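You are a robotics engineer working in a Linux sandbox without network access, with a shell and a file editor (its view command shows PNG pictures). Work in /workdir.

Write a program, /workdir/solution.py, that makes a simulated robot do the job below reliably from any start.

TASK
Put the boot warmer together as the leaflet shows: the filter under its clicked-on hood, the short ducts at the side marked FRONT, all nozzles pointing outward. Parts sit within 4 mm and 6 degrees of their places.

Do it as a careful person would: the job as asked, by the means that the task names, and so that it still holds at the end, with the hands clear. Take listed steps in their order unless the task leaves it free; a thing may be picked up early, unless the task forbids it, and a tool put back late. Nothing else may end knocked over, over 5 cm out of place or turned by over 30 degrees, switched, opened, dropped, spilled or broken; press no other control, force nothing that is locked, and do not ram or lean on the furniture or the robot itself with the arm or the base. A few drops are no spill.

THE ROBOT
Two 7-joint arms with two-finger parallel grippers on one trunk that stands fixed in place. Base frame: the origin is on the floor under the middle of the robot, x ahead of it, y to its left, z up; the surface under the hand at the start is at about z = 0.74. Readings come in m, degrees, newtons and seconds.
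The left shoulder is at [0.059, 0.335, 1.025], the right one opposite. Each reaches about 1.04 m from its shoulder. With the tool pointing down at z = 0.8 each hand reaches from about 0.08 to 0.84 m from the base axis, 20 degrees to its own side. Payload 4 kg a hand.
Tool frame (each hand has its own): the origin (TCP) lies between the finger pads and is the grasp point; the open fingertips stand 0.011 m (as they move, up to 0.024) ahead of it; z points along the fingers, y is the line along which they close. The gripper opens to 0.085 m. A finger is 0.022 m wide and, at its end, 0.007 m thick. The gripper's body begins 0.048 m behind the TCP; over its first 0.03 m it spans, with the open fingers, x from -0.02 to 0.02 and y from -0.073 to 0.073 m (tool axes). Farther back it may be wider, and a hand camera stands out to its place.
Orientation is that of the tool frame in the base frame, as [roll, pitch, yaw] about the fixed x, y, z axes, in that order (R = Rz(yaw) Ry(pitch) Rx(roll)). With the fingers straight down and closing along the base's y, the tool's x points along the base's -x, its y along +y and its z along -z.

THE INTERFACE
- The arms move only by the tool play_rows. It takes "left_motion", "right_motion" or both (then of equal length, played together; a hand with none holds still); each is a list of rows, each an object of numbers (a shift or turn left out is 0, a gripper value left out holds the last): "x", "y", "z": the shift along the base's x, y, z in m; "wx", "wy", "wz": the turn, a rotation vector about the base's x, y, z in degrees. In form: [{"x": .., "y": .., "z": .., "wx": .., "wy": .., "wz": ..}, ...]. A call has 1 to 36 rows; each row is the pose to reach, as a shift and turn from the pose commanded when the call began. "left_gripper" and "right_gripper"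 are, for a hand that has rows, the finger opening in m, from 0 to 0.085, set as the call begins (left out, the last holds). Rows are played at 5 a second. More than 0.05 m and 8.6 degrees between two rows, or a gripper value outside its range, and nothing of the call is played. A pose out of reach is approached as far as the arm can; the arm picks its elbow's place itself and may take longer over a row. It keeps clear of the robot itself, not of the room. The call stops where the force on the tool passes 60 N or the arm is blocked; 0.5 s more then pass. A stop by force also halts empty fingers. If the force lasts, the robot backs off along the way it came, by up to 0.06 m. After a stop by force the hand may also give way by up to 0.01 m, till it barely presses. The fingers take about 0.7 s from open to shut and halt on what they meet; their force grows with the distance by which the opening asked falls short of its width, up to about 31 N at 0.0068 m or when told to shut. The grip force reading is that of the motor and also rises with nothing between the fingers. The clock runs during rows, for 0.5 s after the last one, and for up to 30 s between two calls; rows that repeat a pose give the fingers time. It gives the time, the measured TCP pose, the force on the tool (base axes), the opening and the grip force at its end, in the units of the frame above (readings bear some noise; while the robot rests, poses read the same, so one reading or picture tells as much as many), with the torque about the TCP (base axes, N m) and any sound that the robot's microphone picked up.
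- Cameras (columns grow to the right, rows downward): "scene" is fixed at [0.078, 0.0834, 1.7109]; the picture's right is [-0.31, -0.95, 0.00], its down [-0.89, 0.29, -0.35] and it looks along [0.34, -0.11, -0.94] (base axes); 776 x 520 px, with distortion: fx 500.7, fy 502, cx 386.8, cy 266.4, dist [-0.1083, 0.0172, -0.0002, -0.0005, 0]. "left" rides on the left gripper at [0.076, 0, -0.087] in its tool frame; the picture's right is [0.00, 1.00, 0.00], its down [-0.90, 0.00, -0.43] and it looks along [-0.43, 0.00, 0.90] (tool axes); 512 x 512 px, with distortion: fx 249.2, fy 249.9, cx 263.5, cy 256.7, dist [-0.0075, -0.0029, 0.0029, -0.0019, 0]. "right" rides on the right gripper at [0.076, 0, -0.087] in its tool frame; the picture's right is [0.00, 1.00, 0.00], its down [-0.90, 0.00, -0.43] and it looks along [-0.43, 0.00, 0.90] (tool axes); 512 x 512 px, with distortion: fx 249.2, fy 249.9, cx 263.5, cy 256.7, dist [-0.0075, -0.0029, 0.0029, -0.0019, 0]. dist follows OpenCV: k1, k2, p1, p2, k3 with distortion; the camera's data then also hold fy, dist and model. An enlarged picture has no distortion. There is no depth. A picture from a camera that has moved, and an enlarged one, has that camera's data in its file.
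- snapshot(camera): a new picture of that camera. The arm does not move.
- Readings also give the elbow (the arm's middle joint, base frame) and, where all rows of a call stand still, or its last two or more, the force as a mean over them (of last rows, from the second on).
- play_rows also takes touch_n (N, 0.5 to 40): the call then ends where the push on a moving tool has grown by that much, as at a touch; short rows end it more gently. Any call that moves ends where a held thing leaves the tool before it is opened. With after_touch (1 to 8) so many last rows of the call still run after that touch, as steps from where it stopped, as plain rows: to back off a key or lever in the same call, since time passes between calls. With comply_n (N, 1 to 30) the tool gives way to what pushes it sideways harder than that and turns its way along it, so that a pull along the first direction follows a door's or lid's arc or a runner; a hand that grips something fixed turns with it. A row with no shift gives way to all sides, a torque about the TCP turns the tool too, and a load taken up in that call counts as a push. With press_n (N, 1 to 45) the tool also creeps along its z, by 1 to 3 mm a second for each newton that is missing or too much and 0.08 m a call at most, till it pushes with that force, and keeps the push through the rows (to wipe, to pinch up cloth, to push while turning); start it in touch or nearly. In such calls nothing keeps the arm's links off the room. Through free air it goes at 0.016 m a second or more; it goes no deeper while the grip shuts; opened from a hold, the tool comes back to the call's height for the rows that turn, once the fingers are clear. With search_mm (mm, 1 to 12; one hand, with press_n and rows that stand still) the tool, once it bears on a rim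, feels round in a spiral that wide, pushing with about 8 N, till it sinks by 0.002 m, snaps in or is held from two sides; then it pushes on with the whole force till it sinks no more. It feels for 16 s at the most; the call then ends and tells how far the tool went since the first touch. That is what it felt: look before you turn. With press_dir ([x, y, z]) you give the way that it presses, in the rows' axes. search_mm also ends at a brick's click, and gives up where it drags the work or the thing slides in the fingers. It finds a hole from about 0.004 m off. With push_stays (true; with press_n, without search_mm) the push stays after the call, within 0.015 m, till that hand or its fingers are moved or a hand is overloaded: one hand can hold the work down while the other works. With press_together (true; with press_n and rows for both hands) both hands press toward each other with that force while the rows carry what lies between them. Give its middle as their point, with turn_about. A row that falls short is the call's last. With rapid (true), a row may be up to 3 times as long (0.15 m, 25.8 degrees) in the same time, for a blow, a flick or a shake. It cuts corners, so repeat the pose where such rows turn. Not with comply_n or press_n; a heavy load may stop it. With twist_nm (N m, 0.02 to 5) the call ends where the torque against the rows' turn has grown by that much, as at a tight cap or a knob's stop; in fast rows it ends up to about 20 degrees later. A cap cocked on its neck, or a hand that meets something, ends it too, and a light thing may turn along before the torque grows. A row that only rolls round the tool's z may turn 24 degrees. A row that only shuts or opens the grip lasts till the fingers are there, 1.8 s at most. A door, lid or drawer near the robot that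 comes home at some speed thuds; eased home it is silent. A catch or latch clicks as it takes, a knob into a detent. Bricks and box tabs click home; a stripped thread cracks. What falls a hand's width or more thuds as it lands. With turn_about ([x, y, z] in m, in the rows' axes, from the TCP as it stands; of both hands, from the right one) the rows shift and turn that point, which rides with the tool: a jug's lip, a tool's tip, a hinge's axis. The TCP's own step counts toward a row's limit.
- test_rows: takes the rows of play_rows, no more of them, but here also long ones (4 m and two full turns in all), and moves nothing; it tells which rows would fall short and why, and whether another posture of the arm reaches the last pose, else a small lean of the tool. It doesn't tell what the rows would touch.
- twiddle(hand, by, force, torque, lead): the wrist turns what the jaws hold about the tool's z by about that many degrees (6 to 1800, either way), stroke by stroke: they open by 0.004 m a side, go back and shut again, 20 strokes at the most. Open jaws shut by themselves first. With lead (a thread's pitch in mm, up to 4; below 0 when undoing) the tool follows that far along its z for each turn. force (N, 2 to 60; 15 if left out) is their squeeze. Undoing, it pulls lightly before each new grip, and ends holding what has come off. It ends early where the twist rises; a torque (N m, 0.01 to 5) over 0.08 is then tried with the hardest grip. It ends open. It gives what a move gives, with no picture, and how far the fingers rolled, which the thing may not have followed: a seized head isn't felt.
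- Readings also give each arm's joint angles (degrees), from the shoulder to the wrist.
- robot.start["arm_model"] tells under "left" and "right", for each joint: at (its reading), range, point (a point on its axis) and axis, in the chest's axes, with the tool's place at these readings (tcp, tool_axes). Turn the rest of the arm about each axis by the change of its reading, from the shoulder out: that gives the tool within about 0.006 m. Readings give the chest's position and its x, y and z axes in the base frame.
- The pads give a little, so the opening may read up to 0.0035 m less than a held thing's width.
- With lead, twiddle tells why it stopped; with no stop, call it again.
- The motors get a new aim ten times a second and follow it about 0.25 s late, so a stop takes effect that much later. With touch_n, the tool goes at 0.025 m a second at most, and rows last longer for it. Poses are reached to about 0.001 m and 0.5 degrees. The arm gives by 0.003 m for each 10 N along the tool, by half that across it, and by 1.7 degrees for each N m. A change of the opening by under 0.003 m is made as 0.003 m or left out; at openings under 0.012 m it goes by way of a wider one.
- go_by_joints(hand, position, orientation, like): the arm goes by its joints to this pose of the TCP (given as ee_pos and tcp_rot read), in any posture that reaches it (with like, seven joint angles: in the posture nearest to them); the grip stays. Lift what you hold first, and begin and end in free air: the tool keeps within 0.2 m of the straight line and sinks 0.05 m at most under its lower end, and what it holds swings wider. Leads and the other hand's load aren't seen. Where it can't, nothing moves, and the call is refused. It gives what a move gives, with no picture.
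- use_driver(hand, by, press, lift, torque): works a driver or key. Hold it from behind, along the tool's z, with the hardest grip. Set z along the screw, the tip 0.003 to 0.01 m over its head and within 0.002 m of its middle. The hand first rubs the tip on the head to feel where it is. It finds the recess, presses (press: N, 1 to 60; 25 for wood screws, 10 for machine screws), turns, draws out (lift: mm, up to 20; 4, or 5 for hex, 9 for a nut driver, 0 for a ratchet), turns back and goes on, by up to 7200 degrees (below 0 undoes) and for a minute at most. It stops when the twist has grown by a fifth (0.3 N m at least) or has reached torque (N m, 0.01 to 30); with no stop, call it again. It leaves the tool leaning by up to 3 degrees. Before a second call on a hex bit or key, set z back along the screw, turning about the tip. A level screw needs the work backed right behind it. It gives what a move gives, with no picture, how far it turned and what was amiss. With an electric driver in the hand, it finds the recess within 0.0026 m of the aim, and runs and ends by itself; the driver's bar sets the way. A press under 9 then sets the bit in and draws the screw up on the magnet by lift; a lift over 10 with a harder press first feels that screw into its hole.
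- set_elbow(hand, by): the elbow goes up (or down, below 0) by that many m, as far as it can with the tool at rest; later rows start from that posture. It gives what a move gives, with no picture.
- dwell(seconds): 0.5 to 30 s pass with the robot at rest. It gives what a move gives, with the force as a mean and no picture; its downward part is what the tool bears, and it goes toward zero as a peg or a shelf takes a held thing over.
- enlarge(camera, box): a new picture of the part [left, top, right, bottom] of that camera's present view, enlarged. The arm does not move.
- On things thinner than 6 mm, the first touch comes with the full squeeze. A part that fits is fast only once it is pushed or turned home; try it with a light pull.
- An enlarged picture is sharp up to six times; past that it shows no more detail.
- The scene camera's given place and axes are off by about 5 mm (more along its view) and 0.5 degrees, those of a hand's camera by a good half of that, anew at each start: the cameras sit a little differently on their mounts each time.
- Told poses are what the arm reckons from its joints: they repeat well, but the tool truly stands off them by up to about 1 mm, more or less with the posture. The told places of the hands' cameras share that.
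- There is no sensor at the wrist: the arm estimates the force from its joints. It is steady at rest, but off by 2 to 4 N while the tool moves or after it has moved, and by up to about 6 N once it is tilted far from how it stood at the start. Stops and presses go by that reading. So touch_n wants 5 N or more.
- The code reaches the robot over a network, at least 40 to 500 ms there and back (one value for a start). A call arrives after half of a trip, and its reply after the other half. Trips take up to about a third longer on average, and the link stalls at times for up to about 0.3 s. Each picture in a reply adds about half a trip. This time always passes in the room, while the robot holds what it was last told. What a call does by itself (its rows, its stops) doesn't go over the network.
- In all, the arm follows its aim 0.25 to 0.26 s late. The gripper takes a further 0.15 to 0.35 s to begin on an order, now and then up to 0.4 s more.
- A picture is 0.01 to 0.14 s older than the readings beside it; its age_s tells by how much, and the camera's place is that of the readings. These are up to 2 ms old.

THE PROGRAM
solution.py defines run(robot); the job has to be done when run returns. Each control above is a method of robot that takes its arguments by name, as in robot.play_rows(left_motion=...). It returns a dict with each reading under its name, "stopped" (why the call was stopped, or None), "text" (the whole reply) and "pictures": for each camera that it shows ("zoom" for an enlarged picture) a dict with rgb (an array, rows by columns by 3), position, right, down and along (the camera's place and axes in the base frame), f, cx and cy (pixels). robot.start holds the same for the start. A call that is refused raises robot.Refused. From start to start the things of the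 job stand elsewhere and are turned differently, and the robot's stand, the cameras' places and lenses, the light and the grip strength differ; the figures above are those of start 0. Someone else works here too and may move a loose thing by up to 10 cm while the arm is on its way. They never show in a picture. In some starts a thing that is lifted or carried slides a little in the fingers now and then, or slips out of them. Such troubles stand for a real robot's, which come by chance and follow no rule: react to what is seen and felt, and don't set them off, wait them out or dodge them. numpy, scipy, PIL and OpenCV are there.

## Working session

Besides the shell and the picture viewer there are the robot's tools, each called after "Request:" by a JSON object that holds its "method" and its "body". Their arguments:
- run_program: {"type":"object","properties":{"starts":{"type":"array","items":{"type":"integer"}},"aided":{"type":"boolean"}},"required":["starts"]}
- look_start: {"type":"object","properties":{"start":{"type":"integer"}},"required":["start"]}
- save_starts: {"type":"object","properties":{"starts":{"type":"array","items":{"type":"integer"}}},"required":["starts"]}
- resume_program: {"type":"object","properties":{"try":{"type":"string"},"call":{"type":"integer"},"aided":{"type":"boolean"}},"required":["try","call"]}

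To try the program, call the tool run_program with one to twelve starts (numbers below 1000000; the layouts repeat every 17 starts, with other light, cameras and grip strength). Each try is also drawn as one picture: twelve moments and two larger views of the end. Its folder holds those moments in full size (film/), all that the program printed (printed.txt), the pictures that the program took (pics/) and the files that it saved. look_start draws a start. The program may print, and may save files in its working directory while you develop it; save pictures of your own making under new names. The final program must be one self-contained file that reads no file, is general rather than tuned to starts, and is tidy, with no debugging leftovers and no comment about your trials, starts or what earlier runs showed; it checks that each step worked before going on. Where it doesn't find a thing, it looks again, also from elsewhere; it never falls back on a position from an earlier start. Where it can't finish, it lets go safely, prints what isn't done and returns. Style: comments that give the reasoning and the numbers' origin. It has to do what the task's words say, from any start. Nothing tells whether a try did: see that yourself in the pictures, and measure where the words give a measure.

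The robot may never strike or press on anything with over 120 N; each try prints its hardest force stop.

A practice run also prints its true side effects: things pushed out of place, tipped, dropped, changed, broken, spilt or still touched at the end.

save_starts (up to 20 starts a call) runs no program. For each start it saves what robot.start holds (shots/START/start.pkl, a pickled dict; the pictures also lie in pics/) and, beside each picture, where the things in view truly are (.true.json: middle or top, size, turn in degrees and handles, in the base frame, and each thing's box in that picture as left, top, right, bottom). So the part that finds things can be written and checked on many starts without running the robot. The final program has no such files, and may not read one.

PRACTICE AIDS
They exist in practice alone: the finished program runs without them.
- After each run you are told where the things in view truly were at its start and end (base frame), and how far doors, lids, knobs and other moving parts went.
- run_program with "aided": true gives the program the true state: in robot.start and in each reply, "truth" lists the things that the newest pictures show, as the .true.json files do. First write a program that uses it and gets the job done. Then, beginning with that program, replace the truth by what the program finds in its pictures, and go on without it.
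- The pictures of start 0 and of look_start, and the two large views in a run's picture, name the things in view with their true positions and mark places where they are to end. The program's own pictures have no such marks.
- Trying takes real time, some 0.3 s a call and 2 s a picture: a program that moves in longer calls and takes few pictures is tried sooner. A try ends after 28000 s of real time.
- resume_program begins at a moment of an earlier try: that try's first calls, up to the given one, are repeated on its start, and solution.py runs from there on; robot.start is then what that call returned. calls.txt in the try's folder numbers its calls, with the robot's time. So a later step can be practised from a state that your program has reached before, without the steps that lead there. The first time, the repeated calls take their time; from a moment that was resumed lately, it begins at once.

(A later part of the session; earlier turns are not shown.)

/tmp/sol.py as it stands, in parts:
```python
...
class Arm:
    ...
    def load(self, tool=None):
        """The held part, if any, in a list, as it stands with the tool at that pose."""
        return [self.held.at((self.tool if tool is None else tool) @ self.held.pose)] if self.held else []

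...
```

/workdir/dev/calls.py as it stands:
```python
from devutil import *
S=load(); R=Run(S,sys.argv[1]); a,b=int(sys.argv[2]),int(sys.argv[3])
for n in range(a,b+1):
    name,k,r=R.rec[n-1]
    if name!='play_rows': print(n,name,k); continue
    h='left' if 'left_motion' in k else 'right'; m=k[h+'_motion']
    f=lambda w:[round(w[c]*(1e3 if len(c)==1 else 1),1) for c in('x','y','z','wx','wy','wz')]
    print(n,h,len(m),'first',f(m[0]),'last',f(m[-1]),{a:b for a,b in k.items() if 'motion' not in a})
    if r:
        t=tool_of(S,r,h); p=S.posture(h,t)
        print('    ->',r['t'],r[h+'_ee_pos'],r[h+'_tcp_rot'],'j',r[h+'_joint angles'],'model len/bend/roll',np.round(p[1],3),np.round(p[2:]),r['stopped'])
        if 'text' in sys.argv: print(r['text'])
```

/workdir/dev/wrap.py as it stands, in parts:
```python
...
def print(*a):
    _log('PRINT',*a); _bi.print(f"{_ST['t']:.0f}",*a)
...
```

Request:
{"method": "run_program", "body": {"starts": [75,76,77,78,79,80,81,82], "aided": true}}

```text
start 75: the program ran to its end; ended at 3861 s after 1415 calls; force stops 0; side effects: nozzle on the floor; picture: runs/021_start75/film.png
truly, at the start (base frame, m): boot warmer base middle [0.563, 0.115, 0.768], turned -100.0 degrees; long air duct middle [0.604, 0.272, 0.8], turned 96.0 degrees; orange nozzle middle [0.427, 0.275, 0.784], turned -79.0 degrees; long air duct middle [0.625, -0.055, 0.8], turned -102.0 degrees; orange nozzle middle [0.422, -0.032, 0.784], turned -86.0 degrees; short air duct middle [0.593, 0.337, 0.773], turned -90.0 degrees; orange nozzle middle [0.415, 0.36, 0.784], turned -100.0 degrees; short air duct middle [0.53, -0.136, 0.773], turned -82.0 degrees; orange nozzle middle [0.431, -0.136, 0.784], turned -103.0 degrees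; charcoal filter middle [0.371, 0.086, 0.765], turned 103.0 degrees; filter hood middle [0.527, -0.036, 0.75], turned -79.0 degrees; silver stud middle [0.409, -0.285, 0.762], turned -90.0 degrees; red heel stud middle [0.409, -0.33, 0.765], turned -90.0 degrees; short stud block middle [0.409, -0.33, 0.749], turned -90.0 degrees; yellow toe cleat middle [0.409, -0.375, 0.762], turned -90.0 degrees
truly, at the end (base frame, m): boot warmer base middle [0.563, 0.115, 0.768], turned -100.0 degrees; long air duct middle [0.616, 0.17, 0.84], turned -100.0 degrees; orange nozzle middle [0.605, 0.042, 0.929], turned 80.0 degrees; long air duct middle [0.593, 0.044, 0.84], turned -100.0 degrees; orange nozzle middle [0.628, 0.168, 0.929], turned 80.0 degrees; short air duct middle [0.51, 0.059, 0.813], turned -100.0 degrees; orange nozzle middle [-0.571, 0.021, 0.016], turned 88.0 degrees; short air duct middle [0.533, 0.185, 0.813], turned -100.0 degrees; orange nozzle middle [0.498, 0.061, 0.874], turned -100.0 degrees; charcoal filter middle [0.564, 0.115, 0.787], turned -100.0 degrees; filter hood middle [0.563, 0.115, 0.807], turned -100.0 degrees; silver stud middle [0.409, -0.493, 0.762], turned -90.0 degrees; long stud block middle [0.409, -0.56, 0.749], turned -90.0 degrees; black riser middle [0.479, -0.77, 0.761], turned -86.0 degrees; yellow toe cleat middle [0.409, -0.375, 0.762], turned -90.0 degrees; red heel stud middle [0.409, -0.33, 0.765], turned -90.0 degrees
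151 Looking again: dropped on purpose.
326 Looking again: something seems to have been moved.
600 Looking again: dropped on purpose.
886 Looking again: dropped on purpose.
1292 Looking again: dropped on purpose.
1408 Looking again: dropped on purpose.
2129 Looking again: no nozzle is to be seen.
2369 Looking again: no nozzle is to be seen.
2614 Looking again: no nozzle is to be seen.
2793 Looking again: no nozzle is to be seen.
2967 Looking again: no nozzle is to be seen.
3146 Looking again: no nozzle is to be seen.
3326 Looking again: no nozzle is to be seen.
3507 Looking again: no nozzle is to be seen.
3685 Looking again: no nozzle is to be seen.
3860 Looking again: no nozzle is to be seen.
3860 Not done: nozzle, the last check

start 76: the program ran to its end; ended at 8401 s after 4016 calls; force stops 0; side effects: none; picture: runs/021_start76/film.png
truly, at the start (base frame, m): boot warmer base middle [0.527, -0.114, 0.768], turned -96.0 degrees; long air duct middle [0.522, 0.04, 0.8], turned -175.0 degrees; orange nozzle middle [0.364, 0.068, 0.784], turned -72.0 degrees; long air duct middle [0.569, -0.265, 0.8], turned 125.0 degrees; orange nozzle middle [0.446, -0.282, 0.784], turned -90.0 degrees; short air duct middle [0.558, 0.161, 0.773], turned -77.0 degrees; orange nozzle middle [0.343, 0.14, 0.784], turned -118.0 degrees; short air duct middle [0.594, -0.359, 0.773], turned -86.0 degrees; orange nozzle middle [0.483, -0.409, 0.784], turned -69.0 degrees; charcoal filter middle [0.329, -0.08, 0.765], turned -67.0 degrees; filter hood middle [0.363, -0.286, 0.75], turned 41.0 degrees; red heel stud middle [0.359, -0.53, 0.765], turned -90.0 degrees; silver stud middle [0.359, -0.485, 0.762], turned -90.0 degrees; yellow toe cleat middle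 [0.359, -0.575, 0.762], turned -90.0 degrees; short stud block middle [0.359, -0.53, 0.749], turned -90.0 degrees; silver stud middle [0.359, -0.693, 0.762], turned -90.0 degrees
truly, at the end (base frame, m): boot warmer base middle [0.527, -0.114, 0.768], turned -96.0 degrees; long air duct middle [0.562, -0.182, 0.84], turned 84.0 degrees; orange nozzle middle [0.364, 0.068, 0.784], turned -72.0 degrees; long air duct middle [0.621, -0.201, 0.756], turned 87.0 degrees; orange nozzle middle [0.348, -0.168, 0.784], turned -60.0 degrees; short air duct middle [0.392, -0.335, 0.773], turned 30.0 degrees; orange nozzle middle [0.343, 0.14, 0.784], turned -118.0 degrees; short air duct middle [0.308, -0.019, 0.773], turned -180.0 degrees; orange nozzle middle [0.392, -0.012, 0.784], turned -180.0 degrees; charcoal filter middle [0.528, -0.113, 0.787], turned -96.0 degrees; filter hood middle [0.527, -0.114, 0.807], turned -96.0 degrees; yellow toe cleat middle [0.359, -0.575, 0.762], turned -90.0 degrees; red heel stud middle [0.359, -0.53, 0.765], turned -90.0 degrees; silver stud middle [0.359, -0.693, 0.762], turned -90.0 degrees; silver stud middle [0.359, -0.485, 0.762], turned -90.0 degrees; short stud block middle [0.359, -0.53, 0.749], turned -90.0 degrees
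135 Looking again: dropped on purpose.
259 Looking again: dropped on purpose.
595 Looking again: the hood does not go in.
943 Looking again: the hood does not go in.
1304 Looking again: something seems to have been moved.
1478 Looking again: dropped on purpose.
2075 Looking again: the long duct could not be brought to its place.
2665 Looking again: the long duct could not be brought to its place.
3296 Looking again: the long duct could not be brought to its place.
4015 Looking again: the long duct could not be brought to its place.
4730 Looking again: the long duct could not be brought to its place.
5452 Looking again: the long duct could not be brought to its place.
6194 Looking again: the long duct could not be brought to its place.
6951 Looking again: the long duct could not be brought to its place.
7683 Looking again: the long duct could not be brought to its place.
8385 Looking again: the long duct could not be brought to its place.
8401 Not done: long duct, short duct, short duct, nozzle, nozzle, nozzle, nozzle, the last check

start 77: the program ran to its end; ended at 2364 s after 1101 calls; force stops 0; side effects: none; picture: runs/021_start77/film.png
truly, at the start (base frame, m): boot warmer base middle [0.633, 0.077, 0.768], turned -60.0 degrees; long air duct middle [0.572, 0.269, 0.8], turned -49.0 degrees; orange nozzle middle [0.399, 0.065, 0.784], turned -50.0 degrees; long air duct middle [0.732, -0.048, 0.8], turned -117.0 degrees; orange nozzle middle [0.634, -0.175, 0.784], turned -37.0 degrees; short air duct middle [0.489, 0.231, 0.773], turned -43.0 degrees; orange nozzle middle [0.422, 0.185, 0.784], turned -91.0 degrees; short air duct middle [0.868, -0.099, 0.773], turned -7.0 degrees; orange nozzle middle [0.77, -0.208, 0.784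], turned -39.0 degrees; charcoal filter middle [0.467, 0.002, 0.765], turned 16.0 degrees; filter hood middle [0.511, -0.051, 0.75], turned -63.0 degrees; silver stud middle [0.774, -0.337, 0.762], turned -45.0 degrees
truly, at the end (base frame, m): boot warmer base middle [0.633, 0.077, 0.768], turned -60.0 degrees; long air duct middle [0.701, 0.043, 0.84], turned -60.0 degrees; orange nozzle middle [0.555, 0.105, 0.874], turned -60.0 degrees; long air duct middle [0.637, 0.153, 0.84], turned -60.0 degrees; orange nozzle middle [0.712, 0.049, 0.929], turned 120.0 degrees; short air duct middle [0.564, 0.111, 0.813], turned 120.0 degrees; orange nozzle middle [0.619, -0.005, 0.874], turned -59.0 degrees; short air duct middle [0.629, 0.001, 0.813], turned 121.0 degrees; orange nozzle middle [0.648, 0.159, 0.929], turned 120.0 degrees; charcoal filter middle [0.632, 0.076, 0.787], turned -60.0 degrees; filter hood middle [0.633, 0.077, 0.807], turned -59.0 degrees
126 Looking again: dropped on purpose.
309 Looking again: dropped on purpose.
617 Looking again: dropped on purpose.
896 Looking again: something seems to have been moved.
1010 Looking again: the short duct slipped out of the fingers.
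1203 Looking again: the short duct is not as it was thought to be.
1455 Looking again: dropped on purpose.
1575 Looking again: dropped on purpose.
1954 Looking again: the nozzle does not sit in its place.
2364 The boot warmer is put together.

start 78: the program ran to its end; ended at 4748 s after 1713 calls; force stops 0; side effects: nozzle on the floor; picture: runs/021_start78/film.png
truly, at the start (base frame, m): boot warmer base middle [0.468, -0.013, 0.768], turned -101.0 degrees; long air duct middle [0.487, 0.158, 0.8], turned -73.0 degrees; orange nozzle middle [0.397, 0.157, 0.784], turned -75.0 degrees; long air duct middle [0.546, -0.161, 0.8], turned -100.0 degrees; orange nozzle middle [0.44, -0.218, 0.784], turned -87.0 degrees; short air duct middle [0.547, 0.235, 0.773], turned -81.0 degrees; orange nozzle middle [0.368, 0.239, 0.784], turned -133.0 degrees; short air duct middle [0.535, -0.252, 0.773], turned -60.0 degrees; orange nozzle middle [0.266, -0.177, 0.784], turned -65.0 degrees; charcoal filter middle [0.289, 0.114, 0.765], turned 166.0 degrees; filter hood middle [0.32, -0.027, 0.75], turned 50.0 degrees; silver stud middle [0.309, -0.385, 0.762], turned -90.0 degrees; boot warmer leaflet middle [0.718, 0.039, 0.873], turned -81.0 degrees; red heel stud middle [0.309, -0.43, 0.765], turned -90.0 degrees; short stud block middle [0.309, -0.43, 0.749], turned -90.0 degrees; yellow toe cleat middle [0.309, -0.475, 0.762], turned -90.0 degrees
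truly, at the end (base frame, m): boot warmer base middle [0.468, -0.013, 0.768], turned -101.0 degrees; long air duct middle [0.497, -0.084, 0.84], turned -101.0 degrees; orange nozzle middle [0.508, -0.087, 0.929], turned 79.0 degrees; long air duct middle [0.521, 0.042, 0.84], turned -101.0 degrees; orange nozzle middle [0.403, -0.066, 0.874], turned -101.0 degrees; short air duct middle [0.414, -0.068, 0.813], turned -101.0 degrees; orange nozzle middle [-0.149, 1.078, 0.016], turned 170.0 degrees; short air duct middle [0.438, 0.058, 0.813], turned -101.0 degrees; orange nozzle middle [0.532, 0.04, 0.929], turned 79.0 degrees; charcoal filter middle [0.467, -0.013, 0.787], turned -101.0 degrees; filter hood middle [0.468, -0.013, 0.807], turned -100.0 degrees; silver stud middle [0.309, -0.593, 0.762], turned -90.0 degrees; long stud block middle [0.309, -0.66, 0.749], turned -90.0 degrees; yellow toe cleat middle [0.309, -0.475, 0.762], turned -90.0 degrees; red heel stud middle [0.309, -0.43, 0.765], turned -90.0 degrees; short stud block middle [0.309, -0.43, 0.749], turned -90.0 degrees
131 Looking again: something seems to have been moved.
276 Looking again: dropped on purpose.
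419 Looking again: the filter slipped out of the fingers.
808 Looking again: dropped on purpose.
1076 Looking again: dropped on purpose.
1512 Looking again: dropped on purpose.
1748 Looking again: the short duct is not as it was thought to be.
2017 Looking again: dropped on purpose.
2141 Looking again: dropped on purpose.
2658 Looking again: the nozzle met something over the table.
3067 Looking again: no nozzle is to be seen.
3309 Looking again: no nozzle is to be seen.
3547 Looking again: no nozzle is to be seen.
3719 Looking again: no nozzle is to be seen.
3891 Looking again: no nozzle is to be seen.
4060 Looking again: no nozzle is to be seen.
4231 Looking again: no nozzle is to be seen.
4403 Looking again: no nozzle is to be seen.
4574 Looking again: no nozzle is to be seen.
4747 Looking again: no nozzle is to be seen.
4747 Not done: nozzle, the last check

start 79: the program ran to its end; ended at 1895 s after 545 calls; force stops 0; side effects: warmer filter on the floor; picture: runs/021_start79/film.png
truly, at the start (base frame, m): boot warmer base middle [0.611, 0.055, 0.768], turned -47.0 degrees; long air duct middle [0.507, 0.191, 0.8], turned -24.0 degrees; orange nozzle middle [0.415, 0.065, 0.784], turned -96.0 degrees; long air duct middle [0.738, -0.045, 0.8], turned -75.0 degrees; orange nozzle middle [0.698, -0.101, 0.784], turned 36.0 degrees; short air duct middle [0.448, 0.226, 0.773], turned -48.0 degrees; orange nozzle middle [0.395, 0.165, 0.784], turned -60.0 degrees; short air duct middle [0.828, -0.126, 0.773], turned -36.0 degrees; orange nozzle middle [0.751, -0.197, 0.784], turned -86.0 degrees; charcoal filter middle [0.49, -0.052, 0.765], turned -10.0 degrees; filter hood middle [0.632, -0.169, 0.75], turned 15.0 degrees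; boot warmer leaflet middle [0.804, 0.204, 0.873], turned -34.0 degrees; silver stud middle [0.774, -0.337, 0.762], turned -45.0 degrees; red heel stud middle [0.805, -0.368, 0.765], turned -45.0 degrees
truly, at the end (base frame, m): boot warmer base middle [0.611, 0.055, 0.768], turned -47.0 degrees; long air duct middle [0.507, 0.191, 0.8], turned -24.0 degrees; orange nozzle middle [0.415, 0.065, 0.784], turned -96.0 degrees; long air duct middle [0.738, -0.045, 0.8], turned -75.0 degrees; orange nozzle middle [0.698, -0.101, 0.784], turned 36.0 degrees; short air duct middle [0.448, 0.226, 0.773], turned -48.0 degrees; orange nozzle middle [0.395, 0.165, 0.784], turned -60.0 degrees; short air duct middle [0.828, -0.126, 0.773], turned -36.0 degrees; orange nozzle middle [0.751, -0.197, 0.784], turned -86.0 degrees; charcoal filter middle [0.654, 0.194, 0.007], turned -16.0 degrees; filter hood middle [0.632, -0.169, 0.75], turned 15.0 degrees
128 Looking again: dropped on purpose.
367 Looking again: no filter is to be seen.
625 Looking again: no filter is to be seen.
806 Looking again: no filter is to be seen.
986 Looking again: no filter is to be seen.
1174 Looking again: no filter is to be seen.
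1352 Looking again: no filter is to be seen.
1536 Looking again: no filter is to be seen.
1711 Looking again: no filter is to be seen.
1894 Looking again: no filter is to be seen.
1894 Not done: filter, hood, long duct, long duct, short duct, short duct, nozzle, nozzle, nozzle, nozzle, the hood's click, the last check

start 80: the program ran to its end; ended at 2483 s after 1048 calls; force stops 0; side effects: none; picture: runs/021_start80/film.png
truly, at the start (base frame, m): boot warmer base middle [0.534, 0.125, 0.768], turned -10.0 degrees; long air duct middle [0.552, 0.257, 0.8], turned -78.0 degrees; orange nozzle middle [0.381, 0.271, 0.784], turned -53.0 degrees; long air duct middle [0.62, -0.035, 0.8], turned -117.0 degrees; orange nozzle middle [0.48, -0.072, 0.784], turned -77.0 degrees; short air duct middle [0.449, 0.35, 0.773], turned -128.0 degrees; orange nozzle middle [0.343, 0.361, 0.784], turned -105.0 degrees; short air duct middle [0.587, -0.099, 0.773], turned -111.0 degrees; orange nozzle middle [0.318, -0.101, 0.784], turned 34.0 degrees; charcoal filter middle [0.326, 0.166, 0.765], turned 41.0 degrees; filter hood middle [0.349, 0.092, 0.75], turned -110.0 degrees; silver stud middle [0.359, -0.285, 0.762], turned -90.0 degrees; red heel stud middle [0.359, -0.33, 0.765], turned -90.0 degrees; short stud block middle [0.359, -0.33, 0.749], turned -90.0 degrees; boot warmer leaflet middle [0.779, 0.014, 0.873], turned -93.0 degrees; yellow toe cleat middle [0.359, -0.375, 0.762], turned -90.0 degrees
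truly, at the end (base frame, m): boot warmer base middle [0.534, 0.125, 0.768], turned -10.0 degrees; long air duct middle [0.479, 0.178, 0.84], turned -10.0 degrees; orange nozzle middle [0.588, 0.06, 0.874], turned -10.0 degrees; long air duct middle [0.605, 0.155, 0.84], turned -10.0 degrees; orange nozzle middle [0.462, 0.084, 0.874], turned -10.0 degrees; short air duct middle [0.464, 0.095, 0.813], turned -10.0 degrees; orange nozzle middle [0.607, 0.166, 0.929], turned 170.0 degrees; short air duct middle [0.59, 0.072, 0.813], turned -10.0 degrees; orange nozzle middle [0.481, 0.189, 0.929], turned 170.0 degrees; charcoal filter middle [0.534, 0.125, 0.787], turned 170.0 degrees; filter hood middle [0.534, 0.125, 0.807], turned -10.0 degrees; silver stud middle [0.359, -0.493, 0.762], turned -90.0 degrees; long stud block middle [0.359, -0.56, 0.749], turned -90.0 degrees; black riser middle [0.429, -0.77, 0.761], turned -86.0 degrees; yellow toe cleat middle [0.359, -0.375, 0.762], turned -90.0 degrees; dark side brush middle [0.549, -0.805, 0.756], turned -90.0 degrees
140 Looking again: dropped on purpose.
267 Looking again: the filter is not as it was thought to be.
595 Looking again: dropped on purpose.
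898 Looking again: dropped on purpose.
1372 Looking again: dropped on purpose.
1501 Looking again: dropped on purpose.
1785 Looking again: the nozzle slipped out of the fingers.
2123 Looking again: the nozzle slipped out of the fingers.
2482 The boot warmer is put together.

start 81: the program ran to its end; ended at 2356 s after 1178 calls; force stops 0; side effects: none; picture: runs/021_start81/film.png
truly, at the start (base frame, m): boot warmer base middle [0.49, -0.009, 0.768], turned -7.0 degrees; long air duct middle [0.474, 0.184, 0.8], turned -38.0 degrees; orange nozzle middle [0.378, 0.138, 0.784], turned -94.0 degrees; long air duct middle [0.484, -0.142, 0.8], turned -58.0 degrees; orange nozzle middle [0.401, -0.186, 0.784], turned -85.0 degrees; short air duct middle [0.547, 0.18, 0.773], turned -70.0 degrees; orange nozzle middle [0.269, 0.144, 0.784], turned -114.0 degrees; short air duct middle [0.496, -0.216, 0.773], turned -90.0 degrees; orange nozzle middle [0.333, -0.279, 0.784], turned -98.0 degrees; charcoal filter middle [0.325, -0.013, 0.765], turned -79.0 degrees; filter hood middle [0.334, -0.111, 0.75], turned -158.0 degrees; silver stud middle [0.309, -0.385, 0.762], turned -90.0 degrees; red heel stud middle [0.309, -0.43, 0.765], turned -90.0 degrees; short stud block middle [0.309, -0.43, 0.749], turned -90.0 degrees; boot warmer leaflet middle [0.717, -0.074, 0.873], turned -89.0 degrees; yellow toe cleat middle [0.309, -0.475, 0.762], turned -90.0 degrees
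truly, at the end (base frame, m): boot warmer base middle [0.49, -0.009, 0.768], turned -7.0 degrees; long air duct middle [0.432, 0.041, 0.84], turned 173.0 degrees; orange nozzle middle [0.472, 0.276, 0.756], turned -23.0 degrees; long air duct middle [0.559, 0.025, 0.84], turned -7.0 degrees; orange nozzle middle [0.561, 0.037, 0.929], turned 173.0 degrees; short air duct middle [0.421, -0.042, 0.813], turned 173.0 degrees; orange nozzle middle [0.298, 0.105, 0.756], turned 167.0 degrees; short air duct middle [0.548, -0.058, 0.813], turned -7.0 degrees; orange nozzle middle [0.433, 0.052, 0.929], turned 173.0 degrees; charcoal filter middle [0.49, -0.009, 0.787], turned -7.0 degrees; filter hood middle [0.49, -0.009, 0.807], turned 173.0 degrees; boot warmer leaflet middle [0.718, -0.074, 0.873], turned -89.0 degrees
126 Looking again: something seems to have been moved.
315 Looking again: dropped on purpose.
626 Looking again: dropped on purpose.
1022 Looking again: dropped on purpose.
1144 Looking again: the short duct slipped out of the fingers.
1257 Looking again: the short duct slipped out of the fingers.
1894 Looking again: dropped on purpose.
2012 Looking again: dropped on purpose.
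2229 Looking again: the right hand did not get through: out of reach.
2245 Looking again: the right hand did not get through: out of reach.
2252 Looking again: the right hand did not get through: out of reach.
2266 Looking again: the right hand did not get through: out of reach.
2281 Looking again: the right hand did not get through: out of reach.
2295 Looking again: the right hand did not get through: out of reach.
2310 Looking again: the right hand did not get through: out of reach.
2325 Looking again: the right hand did not get through: out of reach.
2339 Looking again: the right hand did not get through: out of reach.
2354 Looking again: the right hand did not get through: out of reach.
2356 Not done: nozzle, nozzle, the last check

start 82: the program ran to its end; ended at 3274 s after 1009 calls; force stops 0; side effects: duct on the floor; picture: runs/021_start82/film.png
truly, at the start (base frame, m): boot warmer base middle [0.596, 0.073, 0.768], turned 134.0 degrees; long air duct middle [0.663, 0.182, 0.8], turned -77.0 degrees; orange nozzle middle [0.448, 0.174, 0.784], turned -76.0 degrees; long air duct middle [0.764, -0.035, 0.8], turned 165.0 degrees; orange nozzle middle [0.693, -0.076, 0.784], turned -147.0 degrees; short air duct middle [0.542, 0.29, 0.773], turned -29.0 degrees; orange nozzle middle [0.343, 0.034, 0.784], turned -27.0 degrees; short air duct middle [0.829, -0.077, 0.773], turned -23.0 degrees; orange nozzle middle [0.557, -0.196, 0.784], turned -83.0 degrees; charcoal filter middle [0.467, -0.111, 0.765], turned -9.0 degrees; filter hood middle [0.468, -0.007, 0.75], turned -61.0 degrees; boot warmer leaflet middle [0.77, 0.29, 0.873], turned -44.0 degrees
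truly, at the end (base frame, m): boot warmer base middle [0.597, 0.073, 0.768], turned 134.0 degrees; long air duct middle [0.344, 0.389, 0.016], turned -57.0 degrees; orange nozzle middle [0.448, 0.174, 0.784], turned -76.0 degrees; long air duct middle [0.522, 0.09, 0.84], turned -46.0 degrees; orange nozzle middle [0.693, -0.076, 0.784], turned -147.0 degrees; short air duct middle [0.542, 0.29, 0.773], turned -29.0 degrees; orange nozzle middle [0.343, 0.034, 0.784], turned -27.0 degrees; short air duct middle [0.829, -0.077, 0.773], turned -23.0 degrees; orange nozzle middle [0.557, -0.196, 0.784], turned -83.0 degrees; charcoal filter middle [0.597, 0.073, 0.787], turned 133.0 degrees; filter hood middle [0.597, 0.073, 0.807], turned 133.0 degrees
137 Looking again: the filter slipped out of the fingers.
382 Looking again: something seems to have been moved.
513 Looking again: dropped on purpose.
696 Looking again: the hood is not as it was thought to be.
1065 Looking again: dropped on purpose.
1412 Looking again: no long duct is to be seen.
1677 Looking again: no long duct is to be seen.
1956 Looking again: no long duct is to be seen.
2144 Looking again: no long duct is to be seen.
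2332 Looking again: no long duct is to be seen.
2520 Looking again: no long duct is to be seen.
2709 Looking again: no long duct is to be seen.
2897 Looking again: no long duct is to be seen.
3085 Looking again: no long duct is to be seen.
3274 Looking again: no long duct is to be seen.
3274 Not done: long duct, short duct, short duct, nozzle, nozzle, nozzle, nozzle, the last check
```

```bash
cd /workdir/dev; ls ../runs | tail -9; ls ../runs/021_start81/pics | wc -l; for s in 75 78 79 82; do echo == $s; grep "CHAOS drop\|met something" ../runs/021_start$s/log.txt | cut -c1-100; done; echo; grep -n -m1 -B14 -A8 "did not get through" ../runs/021_start81/log.txt | cut -c1-220
```

```text
020_start74
021_start75
021_start76
021_start77
021_start78
021_start79
021_start80
021_start81
021_start82
614
== 75
[ 150.9 c66 p23] CHAOS drop filter [371.4, 86.3, 836.4]
[ 599.9 c245 p65] CHAOS drop hood [553.5, 73.9, 876.4]
[ 885.8 c369 p93] CHAOS drop long duct [599.9, 174.5, 952.7]
[1292.4 c579 p146] CHAOS drop nozzle [501.6, 0.7, 935.2]
[1408.0 c629 p157] CHAOS drop nozzle [411.6, 360.2, 909.5]
== 78
[ 275.9 c101 p32] CHAOS drop filter [316.7, 94.7, 837.1]
[ 808.2 c288 p77] CHAOS drop hood [418.5, -18.5, 872.2]
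[1075.7 c403 p103] CHAOS drop long duct [533.2, -142.5, 931.5]
[1511.6 c600 p147] CHAOS drop short duct [471.5, -155.7, 913.5]
[2017.2 c816 p198] CHAOS drop nozzle [418.3, -114.2, 943.2]
[2140.8 c865 p209] CHAOS drop nozzle [435.9, 72.3, 935.6]
[2657.6 c1078 p261] PRINT Looking again: the nozzle met something over the table.
== 79
[ 127.7 c61 p23] CHAOS drop filter [538.7, -9.7, 889.0]
== 82
[ 513.0 c210 p58] CHAOS drop hood [477.8, 2.8, 855.2]
[1064.7 c417 p109] CHAOS drop long duct [613.5, 149.9, 936.9]

219-[2170.4 c955 p237]   feel 0.2 F [0.0, -1.2, -1.0]
220-[2175.8 c959 p237]   gap 32.5
221-[2177.7 c961 p238]   lift False [0.22, 0.16, 0.24, 0.46, 0.51, 0.85, 0.88]
222-[2182.5 c964 p240]   refit base [0.2, 0.6, 0.0] 0.2 [0.81, 0.8, 0.8] vs truth [0.9, -0.0, 2.0] yaw -0.1 lean 0.0/0
223-[2182.5 c965 p241]   held [1.1, -0.3, 2.3] turn [0.1, 3.0, -0.0] n 20 0.81 0.68 0.87 vs truth [1.3, 0.1, 0.6] yaw -0.2 lean 2.9/3
224-[2187.8 c970 p243]   refit base [0.0, -0.0, 0.0] 0.0 [0.76, 0.78, 0.77] vs truth [0.9, -0.0, 2.0] yaw -0.1 lean 0.0/0
225-[2187.8 c971 p244]   held [-0.1, 0.3, 0.0] turn [-0.0, 0.0, 0.0] n 20 0.82 0.83 0.87 vs truth [0.9, -0.2, 1.4] yaw -0.2 lean 0.2/0
226-[2195.1 c975 p244]   feel 35.0 F [0.9, -0.2, -1.2]
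227-[2196.3 c978 p246]   refit base [0.3, 0.1, -0.0] 0.0 [0.75, 0.75, 0.77] vs truth [1.2, 0.1, 2.0] yaw -0.1 lean 0.0/0
228-[2196.3 c979 p247]   held [-0.4, -0.1, 0.1] turn [-0.1, 0.0, -0.1] n 20 0.81 0.85 0.84 vs truth [0.4, -0.2, 0.8] yaw 0.3 lean 0.2/0
229-[2204.4 c983 p247]   feel 21.2 F [0.3, -0.5, -1.2]
230-[2222.4 c984 p247]    play {'press_n': 10, 'press_dir': [0, 0, -1], 'search_mm': 3} z [432.9, 33.4, 945.8] F [-1.7, 5.8, 6.5]   ['the right tool went since the first touch: [0.0008, -0.0018, 0.0002]']
231-[2226.1 c988 p249]   seated? nozzle 0.86 ([-0.4, 0.6, 0.9], 0.5) vs truth [0.9, 0.6, -0.2] yaw 0.4 lean 0.0/0
232-[2226.1 c988 p249] PLAN place 8 nozzle DETOUR left w 45.0 tilt -49 33 from [297.0, 105.0, 755.0] lean 89 to [360.0, -204.0, 784.0] lean 0 real 2081
233:[2229.3 c990 p249] PRINT Looking again: the right hand did not get through: out of reach.
234-[2244.6 c1004 p252] PRINT Looking again: the right hand did not get through: out of reach.
235-[2251.8 c1015 p255] PRINT Looking again: the right hand did not get through: out of reach.
236-[2266.5 c1038 p262] PRINT Looking again: the right hand did not get through: out of reach.
237-[2281.0 c1061 p269] PRINT Looking again: the right hand did not get through: out of reach.
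238-[2295.4 c1084 p276] PRINT Looking again: the right hand did not get through: out of reach.
239-[2310.1 c1107 p283] PRINT Looking again: the right hand did not get through: out of reach.
240-[2324.6 c1130 p290] PRINT Looking again: the right hand did not get through: out of reach.
241-[2339.3 c1153 p297] PRINT Looking again: the right hand did not get through: out of reach.
```

```bash
cd /workdir/dev && python3 calls.py 021_start81 961 1004 | grep -v enlarge | sed 's/model len.bend.roll//' | cut -c1-250
```

```text
962 right 20 first [0.0, 0.0, 0.0, 0.0, 0.0, 0.0] last [84.7, 318.3, 159.1, -0.2, 0.3, -89.5] {}
    -> 2182.5 [0.4283, 0.0225, 0.9871] [179.8, 10.1, -93.2] j [175.6, -51.8, 92.7, 87.5, 50.7, 79.4, -175.1]  0.546 [[  21.   28.  -29.   85.    7.   62. -142.]] None
966 right 3 first [3.8, 14.9, 1.4, 2.9, -0.3, -3.9] last [3.8, 14.9, 1.4, 2.9, -0.3, -3.9] {}
    -> 2185.6 [0.4319, 0.0363, 0.989] [179.9, 13.3, -97.2] j [175.3, -47.3, 98.6, 88.5, 45.7, 71.5, -175.3]  0.542 [[  21.   28.  -29.   86.    6.   59. -146.]] None
967 right 3 first [0.2, 1.1, -0.5, -0.3, 0.1, 0.1] last [0.2, 1.1, -0.5, -0.3, 0.1, 0.1] {}
    -> 2186.9 [0.4321, 0.0363, 0.988] [179.9, 13.3, -97.2] j [175.3, -47.4, 98.6, 88.6, 45.8, 71.4, -175.4]  0.541 [[  21.   28.  -29.   86.    6.   59. -146.]] None
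968 right 3 first [-0.0, 1.1, 0.5, -0.3, 0.1, 0.1] last [-0.0, 1.1, 0.5, -0.3, 0.1, 0.1] {}
    -> 2187.8 [0.4321, 0.0363, 0.9881] [179.9, 13.3, -97.2] j [175.3, -47.4, 98.6, 88.6, 45.8, 71.4, -175.4]  0.542 [[  21.   28.  -29.   86.    6.   59. -146.]] None
972 right 3 first [0.1, 1.8, 0.4, -0.2, 0.0, 0.2] last [0.1, 1.8, 0.4, -0.2, 0.0, 0.2] {}
    -> 2191.0 [0.4319, 0.0364, 0.9887] [179.9, 13.3, -96.7] j [175.3, -47.5, 98.5, 88.4, 45.8, 71.6, -174.8]  0.542 [[  21.   28.  -29.   86.    6.   59. -145.]] None
973 right 3 first [0.3, 1.7, -0.2, -0.2, 0.0, -0.3] last [0.3, 1.7, -0.2, -0.2, 0.0, -0.3] {}
    -> 2191.8 [0.4319, 0.0364, 0.9888] [179.9, 13.3, -96.7] j [175.3, -47.5, 98.5, 88.4, 45.8, 71.6, -174.8]  0.542 [[  21.   28.  -29.   86.    6.   59. -145.]] None
974 right 3 first [0.3, 1.7, -0.3, -0.2, 0.0, -0.3] last [0.3, 1.7, -0.3, -0.2, 0.0, -0.3] {}
    -> 2193.3 [0.4324, 0.0372, 0.9884] [179.9, 13.3, -96.7] j [175.5, -47.6, 98.6, 88.3, 45.8, 71.6, -174.8]  0.543 [[  21.   28.  -29.   86.    6.   59. -145.]] None
975 right 17 first [-0.0, 0.1, -2.9, -0.0, 0.0, -0.0] last [-0.2, 0.9, -49.9, -0.2, 0.0, -0.3] {'touch_n': 8}
    -> 2195.1 [0.4325, 0.0364, 0.9735] [179.9, 13.3, -96.7] j [175.4, -48.3, 99.6, 90.0, 46.7, 69.6, -175.4]  0.535 [[  21.   28.  -29.   88.    6.   56. -145.]] None
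976 right 3 first [0.0, 0.0, 15.0, 0.0, 0.0, 0.0] last [0.0, 0.0, 15.0, 0.0, 0.0, 0.0] {}
    -> 2196.3 [0.4326, 0.0359, 0.9885] [179.9, 13.3, -96.7] j [175.3, -47.3, 98.8, 88.4, 45.5, 71.5, -174.5]  0.542 [[  21.   28.  -29.   86.    6.   59. -145.]] None
980 right 3 first [-0.7, 2.0, 0.0, -0.2, -0.0, -0.5] last [-0.7, 2.0, 0.0, -0.2, -0.0, -0.5] {}
    -> 2199.4 [0.4321, 0.0373, 0.9884] [179.9, 13.3, -97.2] j [175.5, -47.2, 99.0, 88.4, 45.5, 71.3, -175.1]  0.542 [[  21.   28.  -29.   86.    6.   59. -146.]] None
981 right 3 first [-0.2, 0.6, 0.1, -0.2, -0.0, -0.0] last [-0.2, 0.6, 0.1, -0.2, -0.0, -0.0] {}
    -> 2200.8 [0.432, 0.0362, 0.9893] [179.9, 13.3, -97.2] j [175.4, -47.1, 98.9, 88.5, 45.4, 71.3, -175.1]  0.542 [[  21.   28.  -29.   86.    6.   59. -145.]] None
982 right 3 first [-0.1, 1.7, -0.8, -0.2, -0.0, -0.0] last [-0.1, 1.7, -0.8, -0.2, -0.0, -0.0] {}
    -> 2201.6 [0.432, 0.0363, 0.9892] [179.9, 13.3, -97.2] j [175.4, -47.1, 98.9, 88.5, 45.4, 71.3, -175.1]  0.542 [[  21.   28.  -29.   86.    6.   59. -146.]] None
983 right 17 first [-0.0, 0.1, -3.0, -0.0, -0.0, -0.0] last [-0.1, 1.6, -50.7, -0.2, -0.0, -0.0] {'touch_n': 8}
    -> 2204.4 [0.4316, 0.0348, 0.9597] [179.9, 13.7, -97.2] j [175.0, -47.9, 101.6, 92.3, 46.5, 66.1, -175.8]  0.525 [[  21.   29.  -29.   90.    6.   53. -145.]] None
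984 right 4 first [0.0, 0.0, 0.0, 0.0, 0.0, 0.0] last [0.0, 0.0, 0.0, 0.0, 0.0, 0.0] {'press_n': 10, 'press_dir': [0, 0, -1], 'search_mm': 3}
    -> 2222.4 [0.4329, 0.0334, 0.9458] [179.6, 14.6, -95.3] j [174.4, -48.4, 103.3, 93.9, 45.9, 63.0, -172.8]  0.519 [[  20.   30.  -28.   91.    5.   51. -141.]] None
985 right 1 first [0.0, 0.0, 0.0, 0.0, 0.0, 0.0] last [0.0, 0.0, 0.0, 0.0, 0.0, 0.0] {'right_gripper': 0.0445}
    -> 2224.1 [0.4329, 0.0335, 0.9459] [179.5, 14.6, -95.4] j [174.5, -48.3, 103.4, 93.8, 45.9, 63.0, -172.9]  0.519 [[  20.   30.  -28.   91.    5.   51. -141.]] None
986 right 7 first [-0.2, -3.5, 13.5, 0.0, 0.0, 0.0] last [-1.1, -17.6, 67.7, 0.0, 0.0, 0.0] {}
    -> 2226.1 [0.4326, 0.0117, 1.0097] [179.7, 13.7, -95.0] j [170.6, -43.6, 98.6, 88.9, 40.1, 71.5, -167.9]  0.541 [[  16.   25.  -31.   86.    4.   62. -140.]] None
989 right 1 first [0.0, 0.0, 10.3, 0.0, 0.0, 0.0] last [0.0, 0.0, 10.3, 0.0, 0.0, 0.0] {}
    -> 2228.1 [0.4322, 0.0113, 1.0198] [179.7, 13.7, -95.0] j [170.6, -43.0, 98.1, 87.6, 39.3, 72.9, -167.4]  0.546 [[  16.   25.  -32.   85.    4.   63. -140.]] None
990 right 3 first [0.0, 0.0, 30.1, -4.6, 0.3, 0.0] last [0.0, 0.0, 90.2, -13.7, 0.9, 0.0] {}
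    -> 2229.3 [0.4339, 0.0115, 1.0501] [179.7, 9.1, -95.1] j [175.5, -47.4, 90.9, 79.2, 46.2, 87.7, -172.1]  0.58 [[  20.   25.  -30.   77.    7.   74. -143.]] None
991 go_by_joints {'hand': 'left', 'position': [0.4, 0.6, 1.11], 'like': [-62.62941196117369, 18.738593584929102, -36.501081516706684, 75.48883916171843, 11.017435135779348, 89.27168441166741, 27.466134010255082], 'orientation': [180.0, 0.0, 0.0]}
992 left 3 first [-0.8, 0.5, 0.1, -0.1, 0.1, -0.0] last [-0.8, 0.5, 0.1, -0.1, 0.1, -0.0] {}
    -> 2236.2 [0.3995, 0.6, 1.1099] [-179.8, -0.1, 0.0] j [-60.9, 19.4, -33.3, 74.4, 10.6, 89.0, 29.0]  0.584 [[-63.  19. -37.  76.  11.  89.  27.]] None
993 right 1 first [0.0, 0.0, 0.0, 0.0, 0.0, 0.0] last [0.0, 0.0, 0.0, 0.0, 0.0, 0.0] {}
    -> 2237.0 [0.4333, 0.0116, 1.0502] [179.7, 9.1, -95.1] j [175.6, -47.3, 90.9, 79.2, 46.2, 87.7, -172.1]  0.58 [[  20.   25.  -30.   77.    7.   74. -143.]] None
994 right 2 first [0.0, 0.0, 29.9, -4.5, 0.3, 0.0] last [0.0, 0.0, 59.8, -9.1, 0.5, 0.0] {}
    -> 2237.8 [0.4345, 0.0115, 1.0522] [179.7, 9.1, -95.1] j [175.6, -47.2, 90.9, 78.8, 46.1, 88.0, -171.9]  0.582 [[  20.   25.  -30.   76.    7.   74. -143.]] None
995 right 1 first [0.0, 0.0, 0.0, 0.0, 0.0, 0.0] last [0.0, 0.0, 0.0, 0.0, 0.0, 0.0] {'right_gripper': 0.085}
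    -> 2239.2 [0.4345, 0.0115, 1.0523] [179.7, 9.1, -95.6] j [175.6, -47.1, 91.0, 78.9, 46.0, 87.9, -172.3]  0.581 [[  20.   25.  -30.   76.    7.   74. -144.]] None
997 right 1 first [0.0, 0.0, 0.0, 0.0, 0.0, 0.0] last [0.0, 0.0, 0.0, 0.0, 0.0, 0.0] {}
    -> 2240.2 [0.4345, 0.0115, 1.0522] [179.7, 9.1, -95.6] j [175.6, -47.1, 91.0, 78.9, 46.0, 87.9, -172.3]  0.581 [[  20.   25.  -30.   76.    7.   74. -144.]] None
998 right 2 first [0.0, 0.0, 28.9, -4.5, 0.3, 0.0] last [0.0, 0.0, 57.8, -9.1, 0.6, 0.0] {}
    -> 2241.0 [0.4355, 0.0112, 1.0534] [179.7, 9.1, -95.6] j [175.6, -47.1, 91.0, 78.6, 46.0, 88.1, -172.1]  0.583 [[  20.   25.  -30.   76.    7.   74. -143.]] None
1000 right 1 first [0.0, 0.0, 0.0, 0.0, 0.0, 0.0] last [0.0, 0.0, 0.0, 0.0, 0.0, 0.0] {}
    -> 2242.0 [0.4355, 0.0112, 1.0534] [179.7, 9.1, -95.6] j [175.6, -47.1, 91.1, 78.6, 46.0, 88.1, -172.1]  0.583 [[  20.   25.  -30.   76.    7.   74. -143.]] None
1001 right 2 first [0.0, 0.0, 28.3, -4.5, 0.3, 0.0] last [0.0, 0.0, 56.6, -9.1, 0.6, 0.0] {}
    -> 2242.8 [0.4363, 0.0107, 1.0554] [-179.8, 9.0, -95.5] j [175.7, -46.7, 91.1, 78.5, 46.2, 88.2, -172.1]  0.583 [[  20.   25.  -30.   76.    7.   74. -144.]] None
1003 right 1 first [0.0, 0.0, 0.0, 0.0, 0.0, 0.0] last [0.0, 0.0, 0.0, 0.0, 0.0, 0.0] {}
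    -> 2243.8 [0.4364, 0.0107, 1.0552] [-179.8, 9.0, -95.5] j [175.7, -46.8, 91.1, 78.5, 46.2, 88.1, -172.1]  0.583 [[  20.   25.  -30.   76.    7.   74. -144.]] None
1004 right 2 first [0.0, 0.0, 27.4, -4.5, 0.5, -0.0] last [0.0, 0.0, 54.8, -8.9, 1.1, -0.0] {}
    -> 2244.6 [0.4371, 0.0101, 1.0568] [-179.8, 9.0, -95.5] j [175.6, -46.7, 91.1, 78.2, 46.1, 88.4, -171.9]  0.584 [[  20.   25.  -30.   76.    7.   75. -144.]] None
```

```bash
cd /workdir/dev && python3 calls.py 021_start81 940 961 | grep -v enlarge | sed 's/model len.bend.roll//' | cut -c1-260; python3 - <<'E'
import pickle
s=pickle.load(open('/workdir/runs/021_start81/rec.pkl','rb'))['start']['arm_model']['right']
print([j['range'] for j in s['joints']] if 'joints' in s else s)
E
```

```text
942 go_by_joints {'hand': 'left', 'position': [0.34077975849894643, 0.3989018530102372, 1.09], 'like': [-90.6783720403932, 16.487733970747545, -47.737401744526295, 105.75212741902568, -31.280169890076525, 89.03214705218336, 124.43900085585338], 'orientation': 
943 left 3 first [-0.2, -0.5, 0.1, -0.0, 0.1, -0.2] last [-0.2, -0.5, 0.1, -0.0, 0.1, -0.2] {}
    -> 2144.2 [0.3406, 0.398, 1.0896] [-179.9, -50.0, -75.0] j [-89.3, 17.8, -45.5, 104.3, -30.4, 89.4, 124.9]  0.45 [[-91.  16. -48. 106. -31.  89. 124.]] None
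944 right 1 first [0.0, 0.0, 0.0, 0.0, 0.0, 0.0] last [0.0, 0.0, 0.0, 0.0, 0.0, 0.0] {}
    -> 2145.0 [0.5595, 0.0226, 1.0266] [179.9, 1.8, -97.3] j [30.6, 44.2, -10.4, 44.8, 5.9, 90.2, -135.2]  0.684 [[  28.   45.  -19.   44.   12.   91. -138.]] None
945 right 3 first [0.0, 0.0, 27.8, -0.6, 0.0, 0.0] last [-8.5, -6.1, 83.4, -1.8, 0.1, 0.0] {}
    -> 2146.2 [0.5514, 0.0165, 1.1097] [180.0, 0.1, -96.9] j [33.2, 46.7, -8.6, 24.1, 6.5, 109.3, -133.9]  0.722 [[  32.   48.  -17.   22.   13.  111. -136.]] None
946 go_by_joints {'hand': 'right', 'position': [0.36037570306143935, -0.2837477074852817, 1.11], 'like': [99.31573852667469, -9.332186068517325, 77.86362469584174, 95.80911690316051, 9.14188763279741, 86.21813584575034, -30.122233657839043], 'orientation': [18
947 right 3 first [0.4, -0.2, 0.2, 0.2, 0.2, 0.1] last [0.4, -0.2, 0.2, 0.2, 0.2, 0.1] {}
    -> 2153.0 [0.3611, -0.284, 1.11] [-179.6, 0.2, -8.1] j [101.3, -18.2, 72.2, 97.4, 16.9, 88.3, -38.5]  0.5 [[ -80.    9. -101.   96.    9.   86.  -30.]] None
948 right 15 first [0.0, 0.0, 0.0, 0.0, 0.0, 0.0] last [-0.7, 0.3, -155.7, 1.0, 9.8, 0.2] {}
    -> 2156.6 [0.3602, -0.2839, 0.9547] [179.7, 10.0, -7.8] j [130.2, -29.0, 104.2, 112.4, 24.1, 70.9, -44.2]  0.428 [[-29.  17. -46. 111.   9.  67. -29.]] None
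950 right 6 first [0.1, 0.1, -29.3, 0.1, -0.0, -0.1] last [-1.9, 0.4, -99.7, 0.3, -0.0, -0.2] {'touch_n': 15, 'right_gripper': 0.050600000000000006}
    -> 2161.9 [0.3582, -0.2828, 0.855] [-179.9, 10.0, -7.7] j [139.5, -38.4, 116.1, 121.6, 36.2, 55.4, -53.2]  0.38 [[-17.  26. -33. 120.  14.  48. -32.]] None
952 right 3 first [-1.2, -0.3, -0.0, -0.1, 0.0, -0.1] last [-1.2, -0.3, -0.0, -0.1, 0.0, -0.1] {}
    -> 2163.4 [0.3571, -0.2838, 0.8549] [-179.9, 10.0, -7.7] j [139.3, -38.2, 116.0, 121.8, 36.2, 55.3, -53.2]  0.379 [[-18.  26. -33. 120.  14.  48. -32.]] None
953 right 3 first [-0.1, 0.7, 0.1, -0.1, 0.0, -0.1] last [-0.1, 0.7, 0.1, -0.1, 0.0, -0.1] {}
    -> 2164.6 [0.3571, -0.2838, 0.8548] [-179.9, 10.0, -7.7] j [139.3, -38.3, 116.0, 121.8, 36.2, 55.3, -53.2]  0.379 [[-18.  26. -33. 120.  14.  48. -32.]] None
954 right 3 first [-0.1, 0.7, 0.2, -0.1, 0.0, -0.1] last [-0.1, 0.7, 0.2, -0.1, 0.0, -0.1] {}
    -> 2165.8 [0.3563, -0.2822, 0.8546] [179.8, 10.1, -8.1] j [139.9, -38.2, 116.2, 121.8, 36.1, 55.4, -53.8]  0.379 [[-17.  26. -33. 120.  14.  48. -33.]] None
955 right 20 first [-0.5, 0.0, -2.8, 0.0, -0.0, 0.0] last [-9.3, 0.4, -56.8, 0.2, -0.1, 0.2] {'touch_n': 8}
    -> 2170.4 [0.3471, -0.2814, 0.798] [179.9, 10.1, -8.1] j [145.5, -43.7, 124.5, 126.4, 45.2, 46.3, -60.9]  0.354 [[-13.  33. -28. 125.  19.  37. -37.]] None
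956 right 3 first [-0.1, -0.4, -0.2, 0.1, -0.1, 0.3] last [-0.1, -0.4, -0.2, 0.1, -0.1, 0.3] {}
    -> 2171.6 [0.3472, -0.2824, 0.7982] [-179.6, 10.0, -7.5] j [144.8, -43.7, 124.1, 126.6, 45.3, 46.0, -60.2]  0.353 [[-13.  33. -28. 125.  19.  36. -36.]] None
957 right 3 first [-0.2, 0.6, -0.4, -0.4, 0.1, -0.3] last [-0.2, 0.6, -0.4, -0.4, 0.1, -0.3] {}
    -> 2172.8 [0.3474, -0.2815, 0.7983] [179.8, 9.6, -7.6] j [145.7, -43.4, 124.5, 126.7, 45.7, 45.9, -61.2]  0.352 [[-12.  33. -28. 125.  20.  36. -37.]] None
958 right 3 first [-0.4, -0.3, -0.5, 0.3, 0.4, -0.3] last [-0.4, -0.3, -0.5, 0.3, 0.4, -0.3] {}
    -> 2174.1 [0.3465, -0.281, 0.797] [179.9, 10.1, -8.1] j [145.6, -43.7, 124.6, 126.5, 45.4, 46.1, -61.2]  0.353 [[-12.  33. -28. 125.  19.  36. -37.]] None
959 right 1 first [0.0, 0.0, 0.0, 0.0, 0.0, 0.0] last [0.0, 0.0, 0.0, 0.0, 0.0, 0.0] {'right_gripper': 0.0}
    -> 2175.8 [0.3462, -0.2822, 0.7972] [179.8, 10.1, -8.1] j [145.4, -43.7, 124.6, 126.6, 45.4, 46.0, -61.1]  0.353 [[-13.  33. -28. 125.  19.  36. -37.]] None
960 right 6 first [0.2, 0.1, 7.6, 0.0, -0.0, 0.1] last [0.8, 0.4, 30.6, 0.2, -0.1, 0.2] {}
    -> 2177.7 [0.3475, -0.2813, 0.8277] [-179.7, 10.0, -7.7] j [142.0, -40.3, 119.7, 125.1, 40.0, 50.1, -56.7]  0.361 [[-15.  29. -31. 123.  16.  42. -34.]] None
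{'at': [-37.56, 33.89, -79.14, 84.28, 33.21, 88.69, 139.69], 'range': [[-175.0, 175.0], [-126.0, 126.0], [-175.0, 175.0], [2.0, 145.0], [-175.0, 175.0], [-117.0, 117.0], [-175.0, 175.0]], 'point': [[0.06, -0.33, -0.1284], [0.0567, -0.3343, 0.0], [0.1458, -0.4108, 0.1746], [0.2354, -0.4782, 0.3528], [0.3911, -0.3395, 0.3517], [0.4718, -0.2709, 0.3494], [0.4718, -0.2707, 0.182]], 'axis': [[0.0, 0.0, 1.0], [0.6096, 0.7927, 0.0], [-0.442, 0.3399, -0.8301], [-0.5314, 0.6463, 0.5476], [-0.7631, -0.6459, 0.0218], [-0.6461, 0.7633, 0.0001], [-0.0008, -0.0007, 1.0]], 'slides': [False, False, False, False, False, False, False], 'tcp': [0.4719, -0.2705, 0.0399], 'tool_axes': [[-1.0, 0.0012, -0.0008], [0.0012, 1.0, 0.0007], [0.0008, 0.0007, -1.0]]}
```

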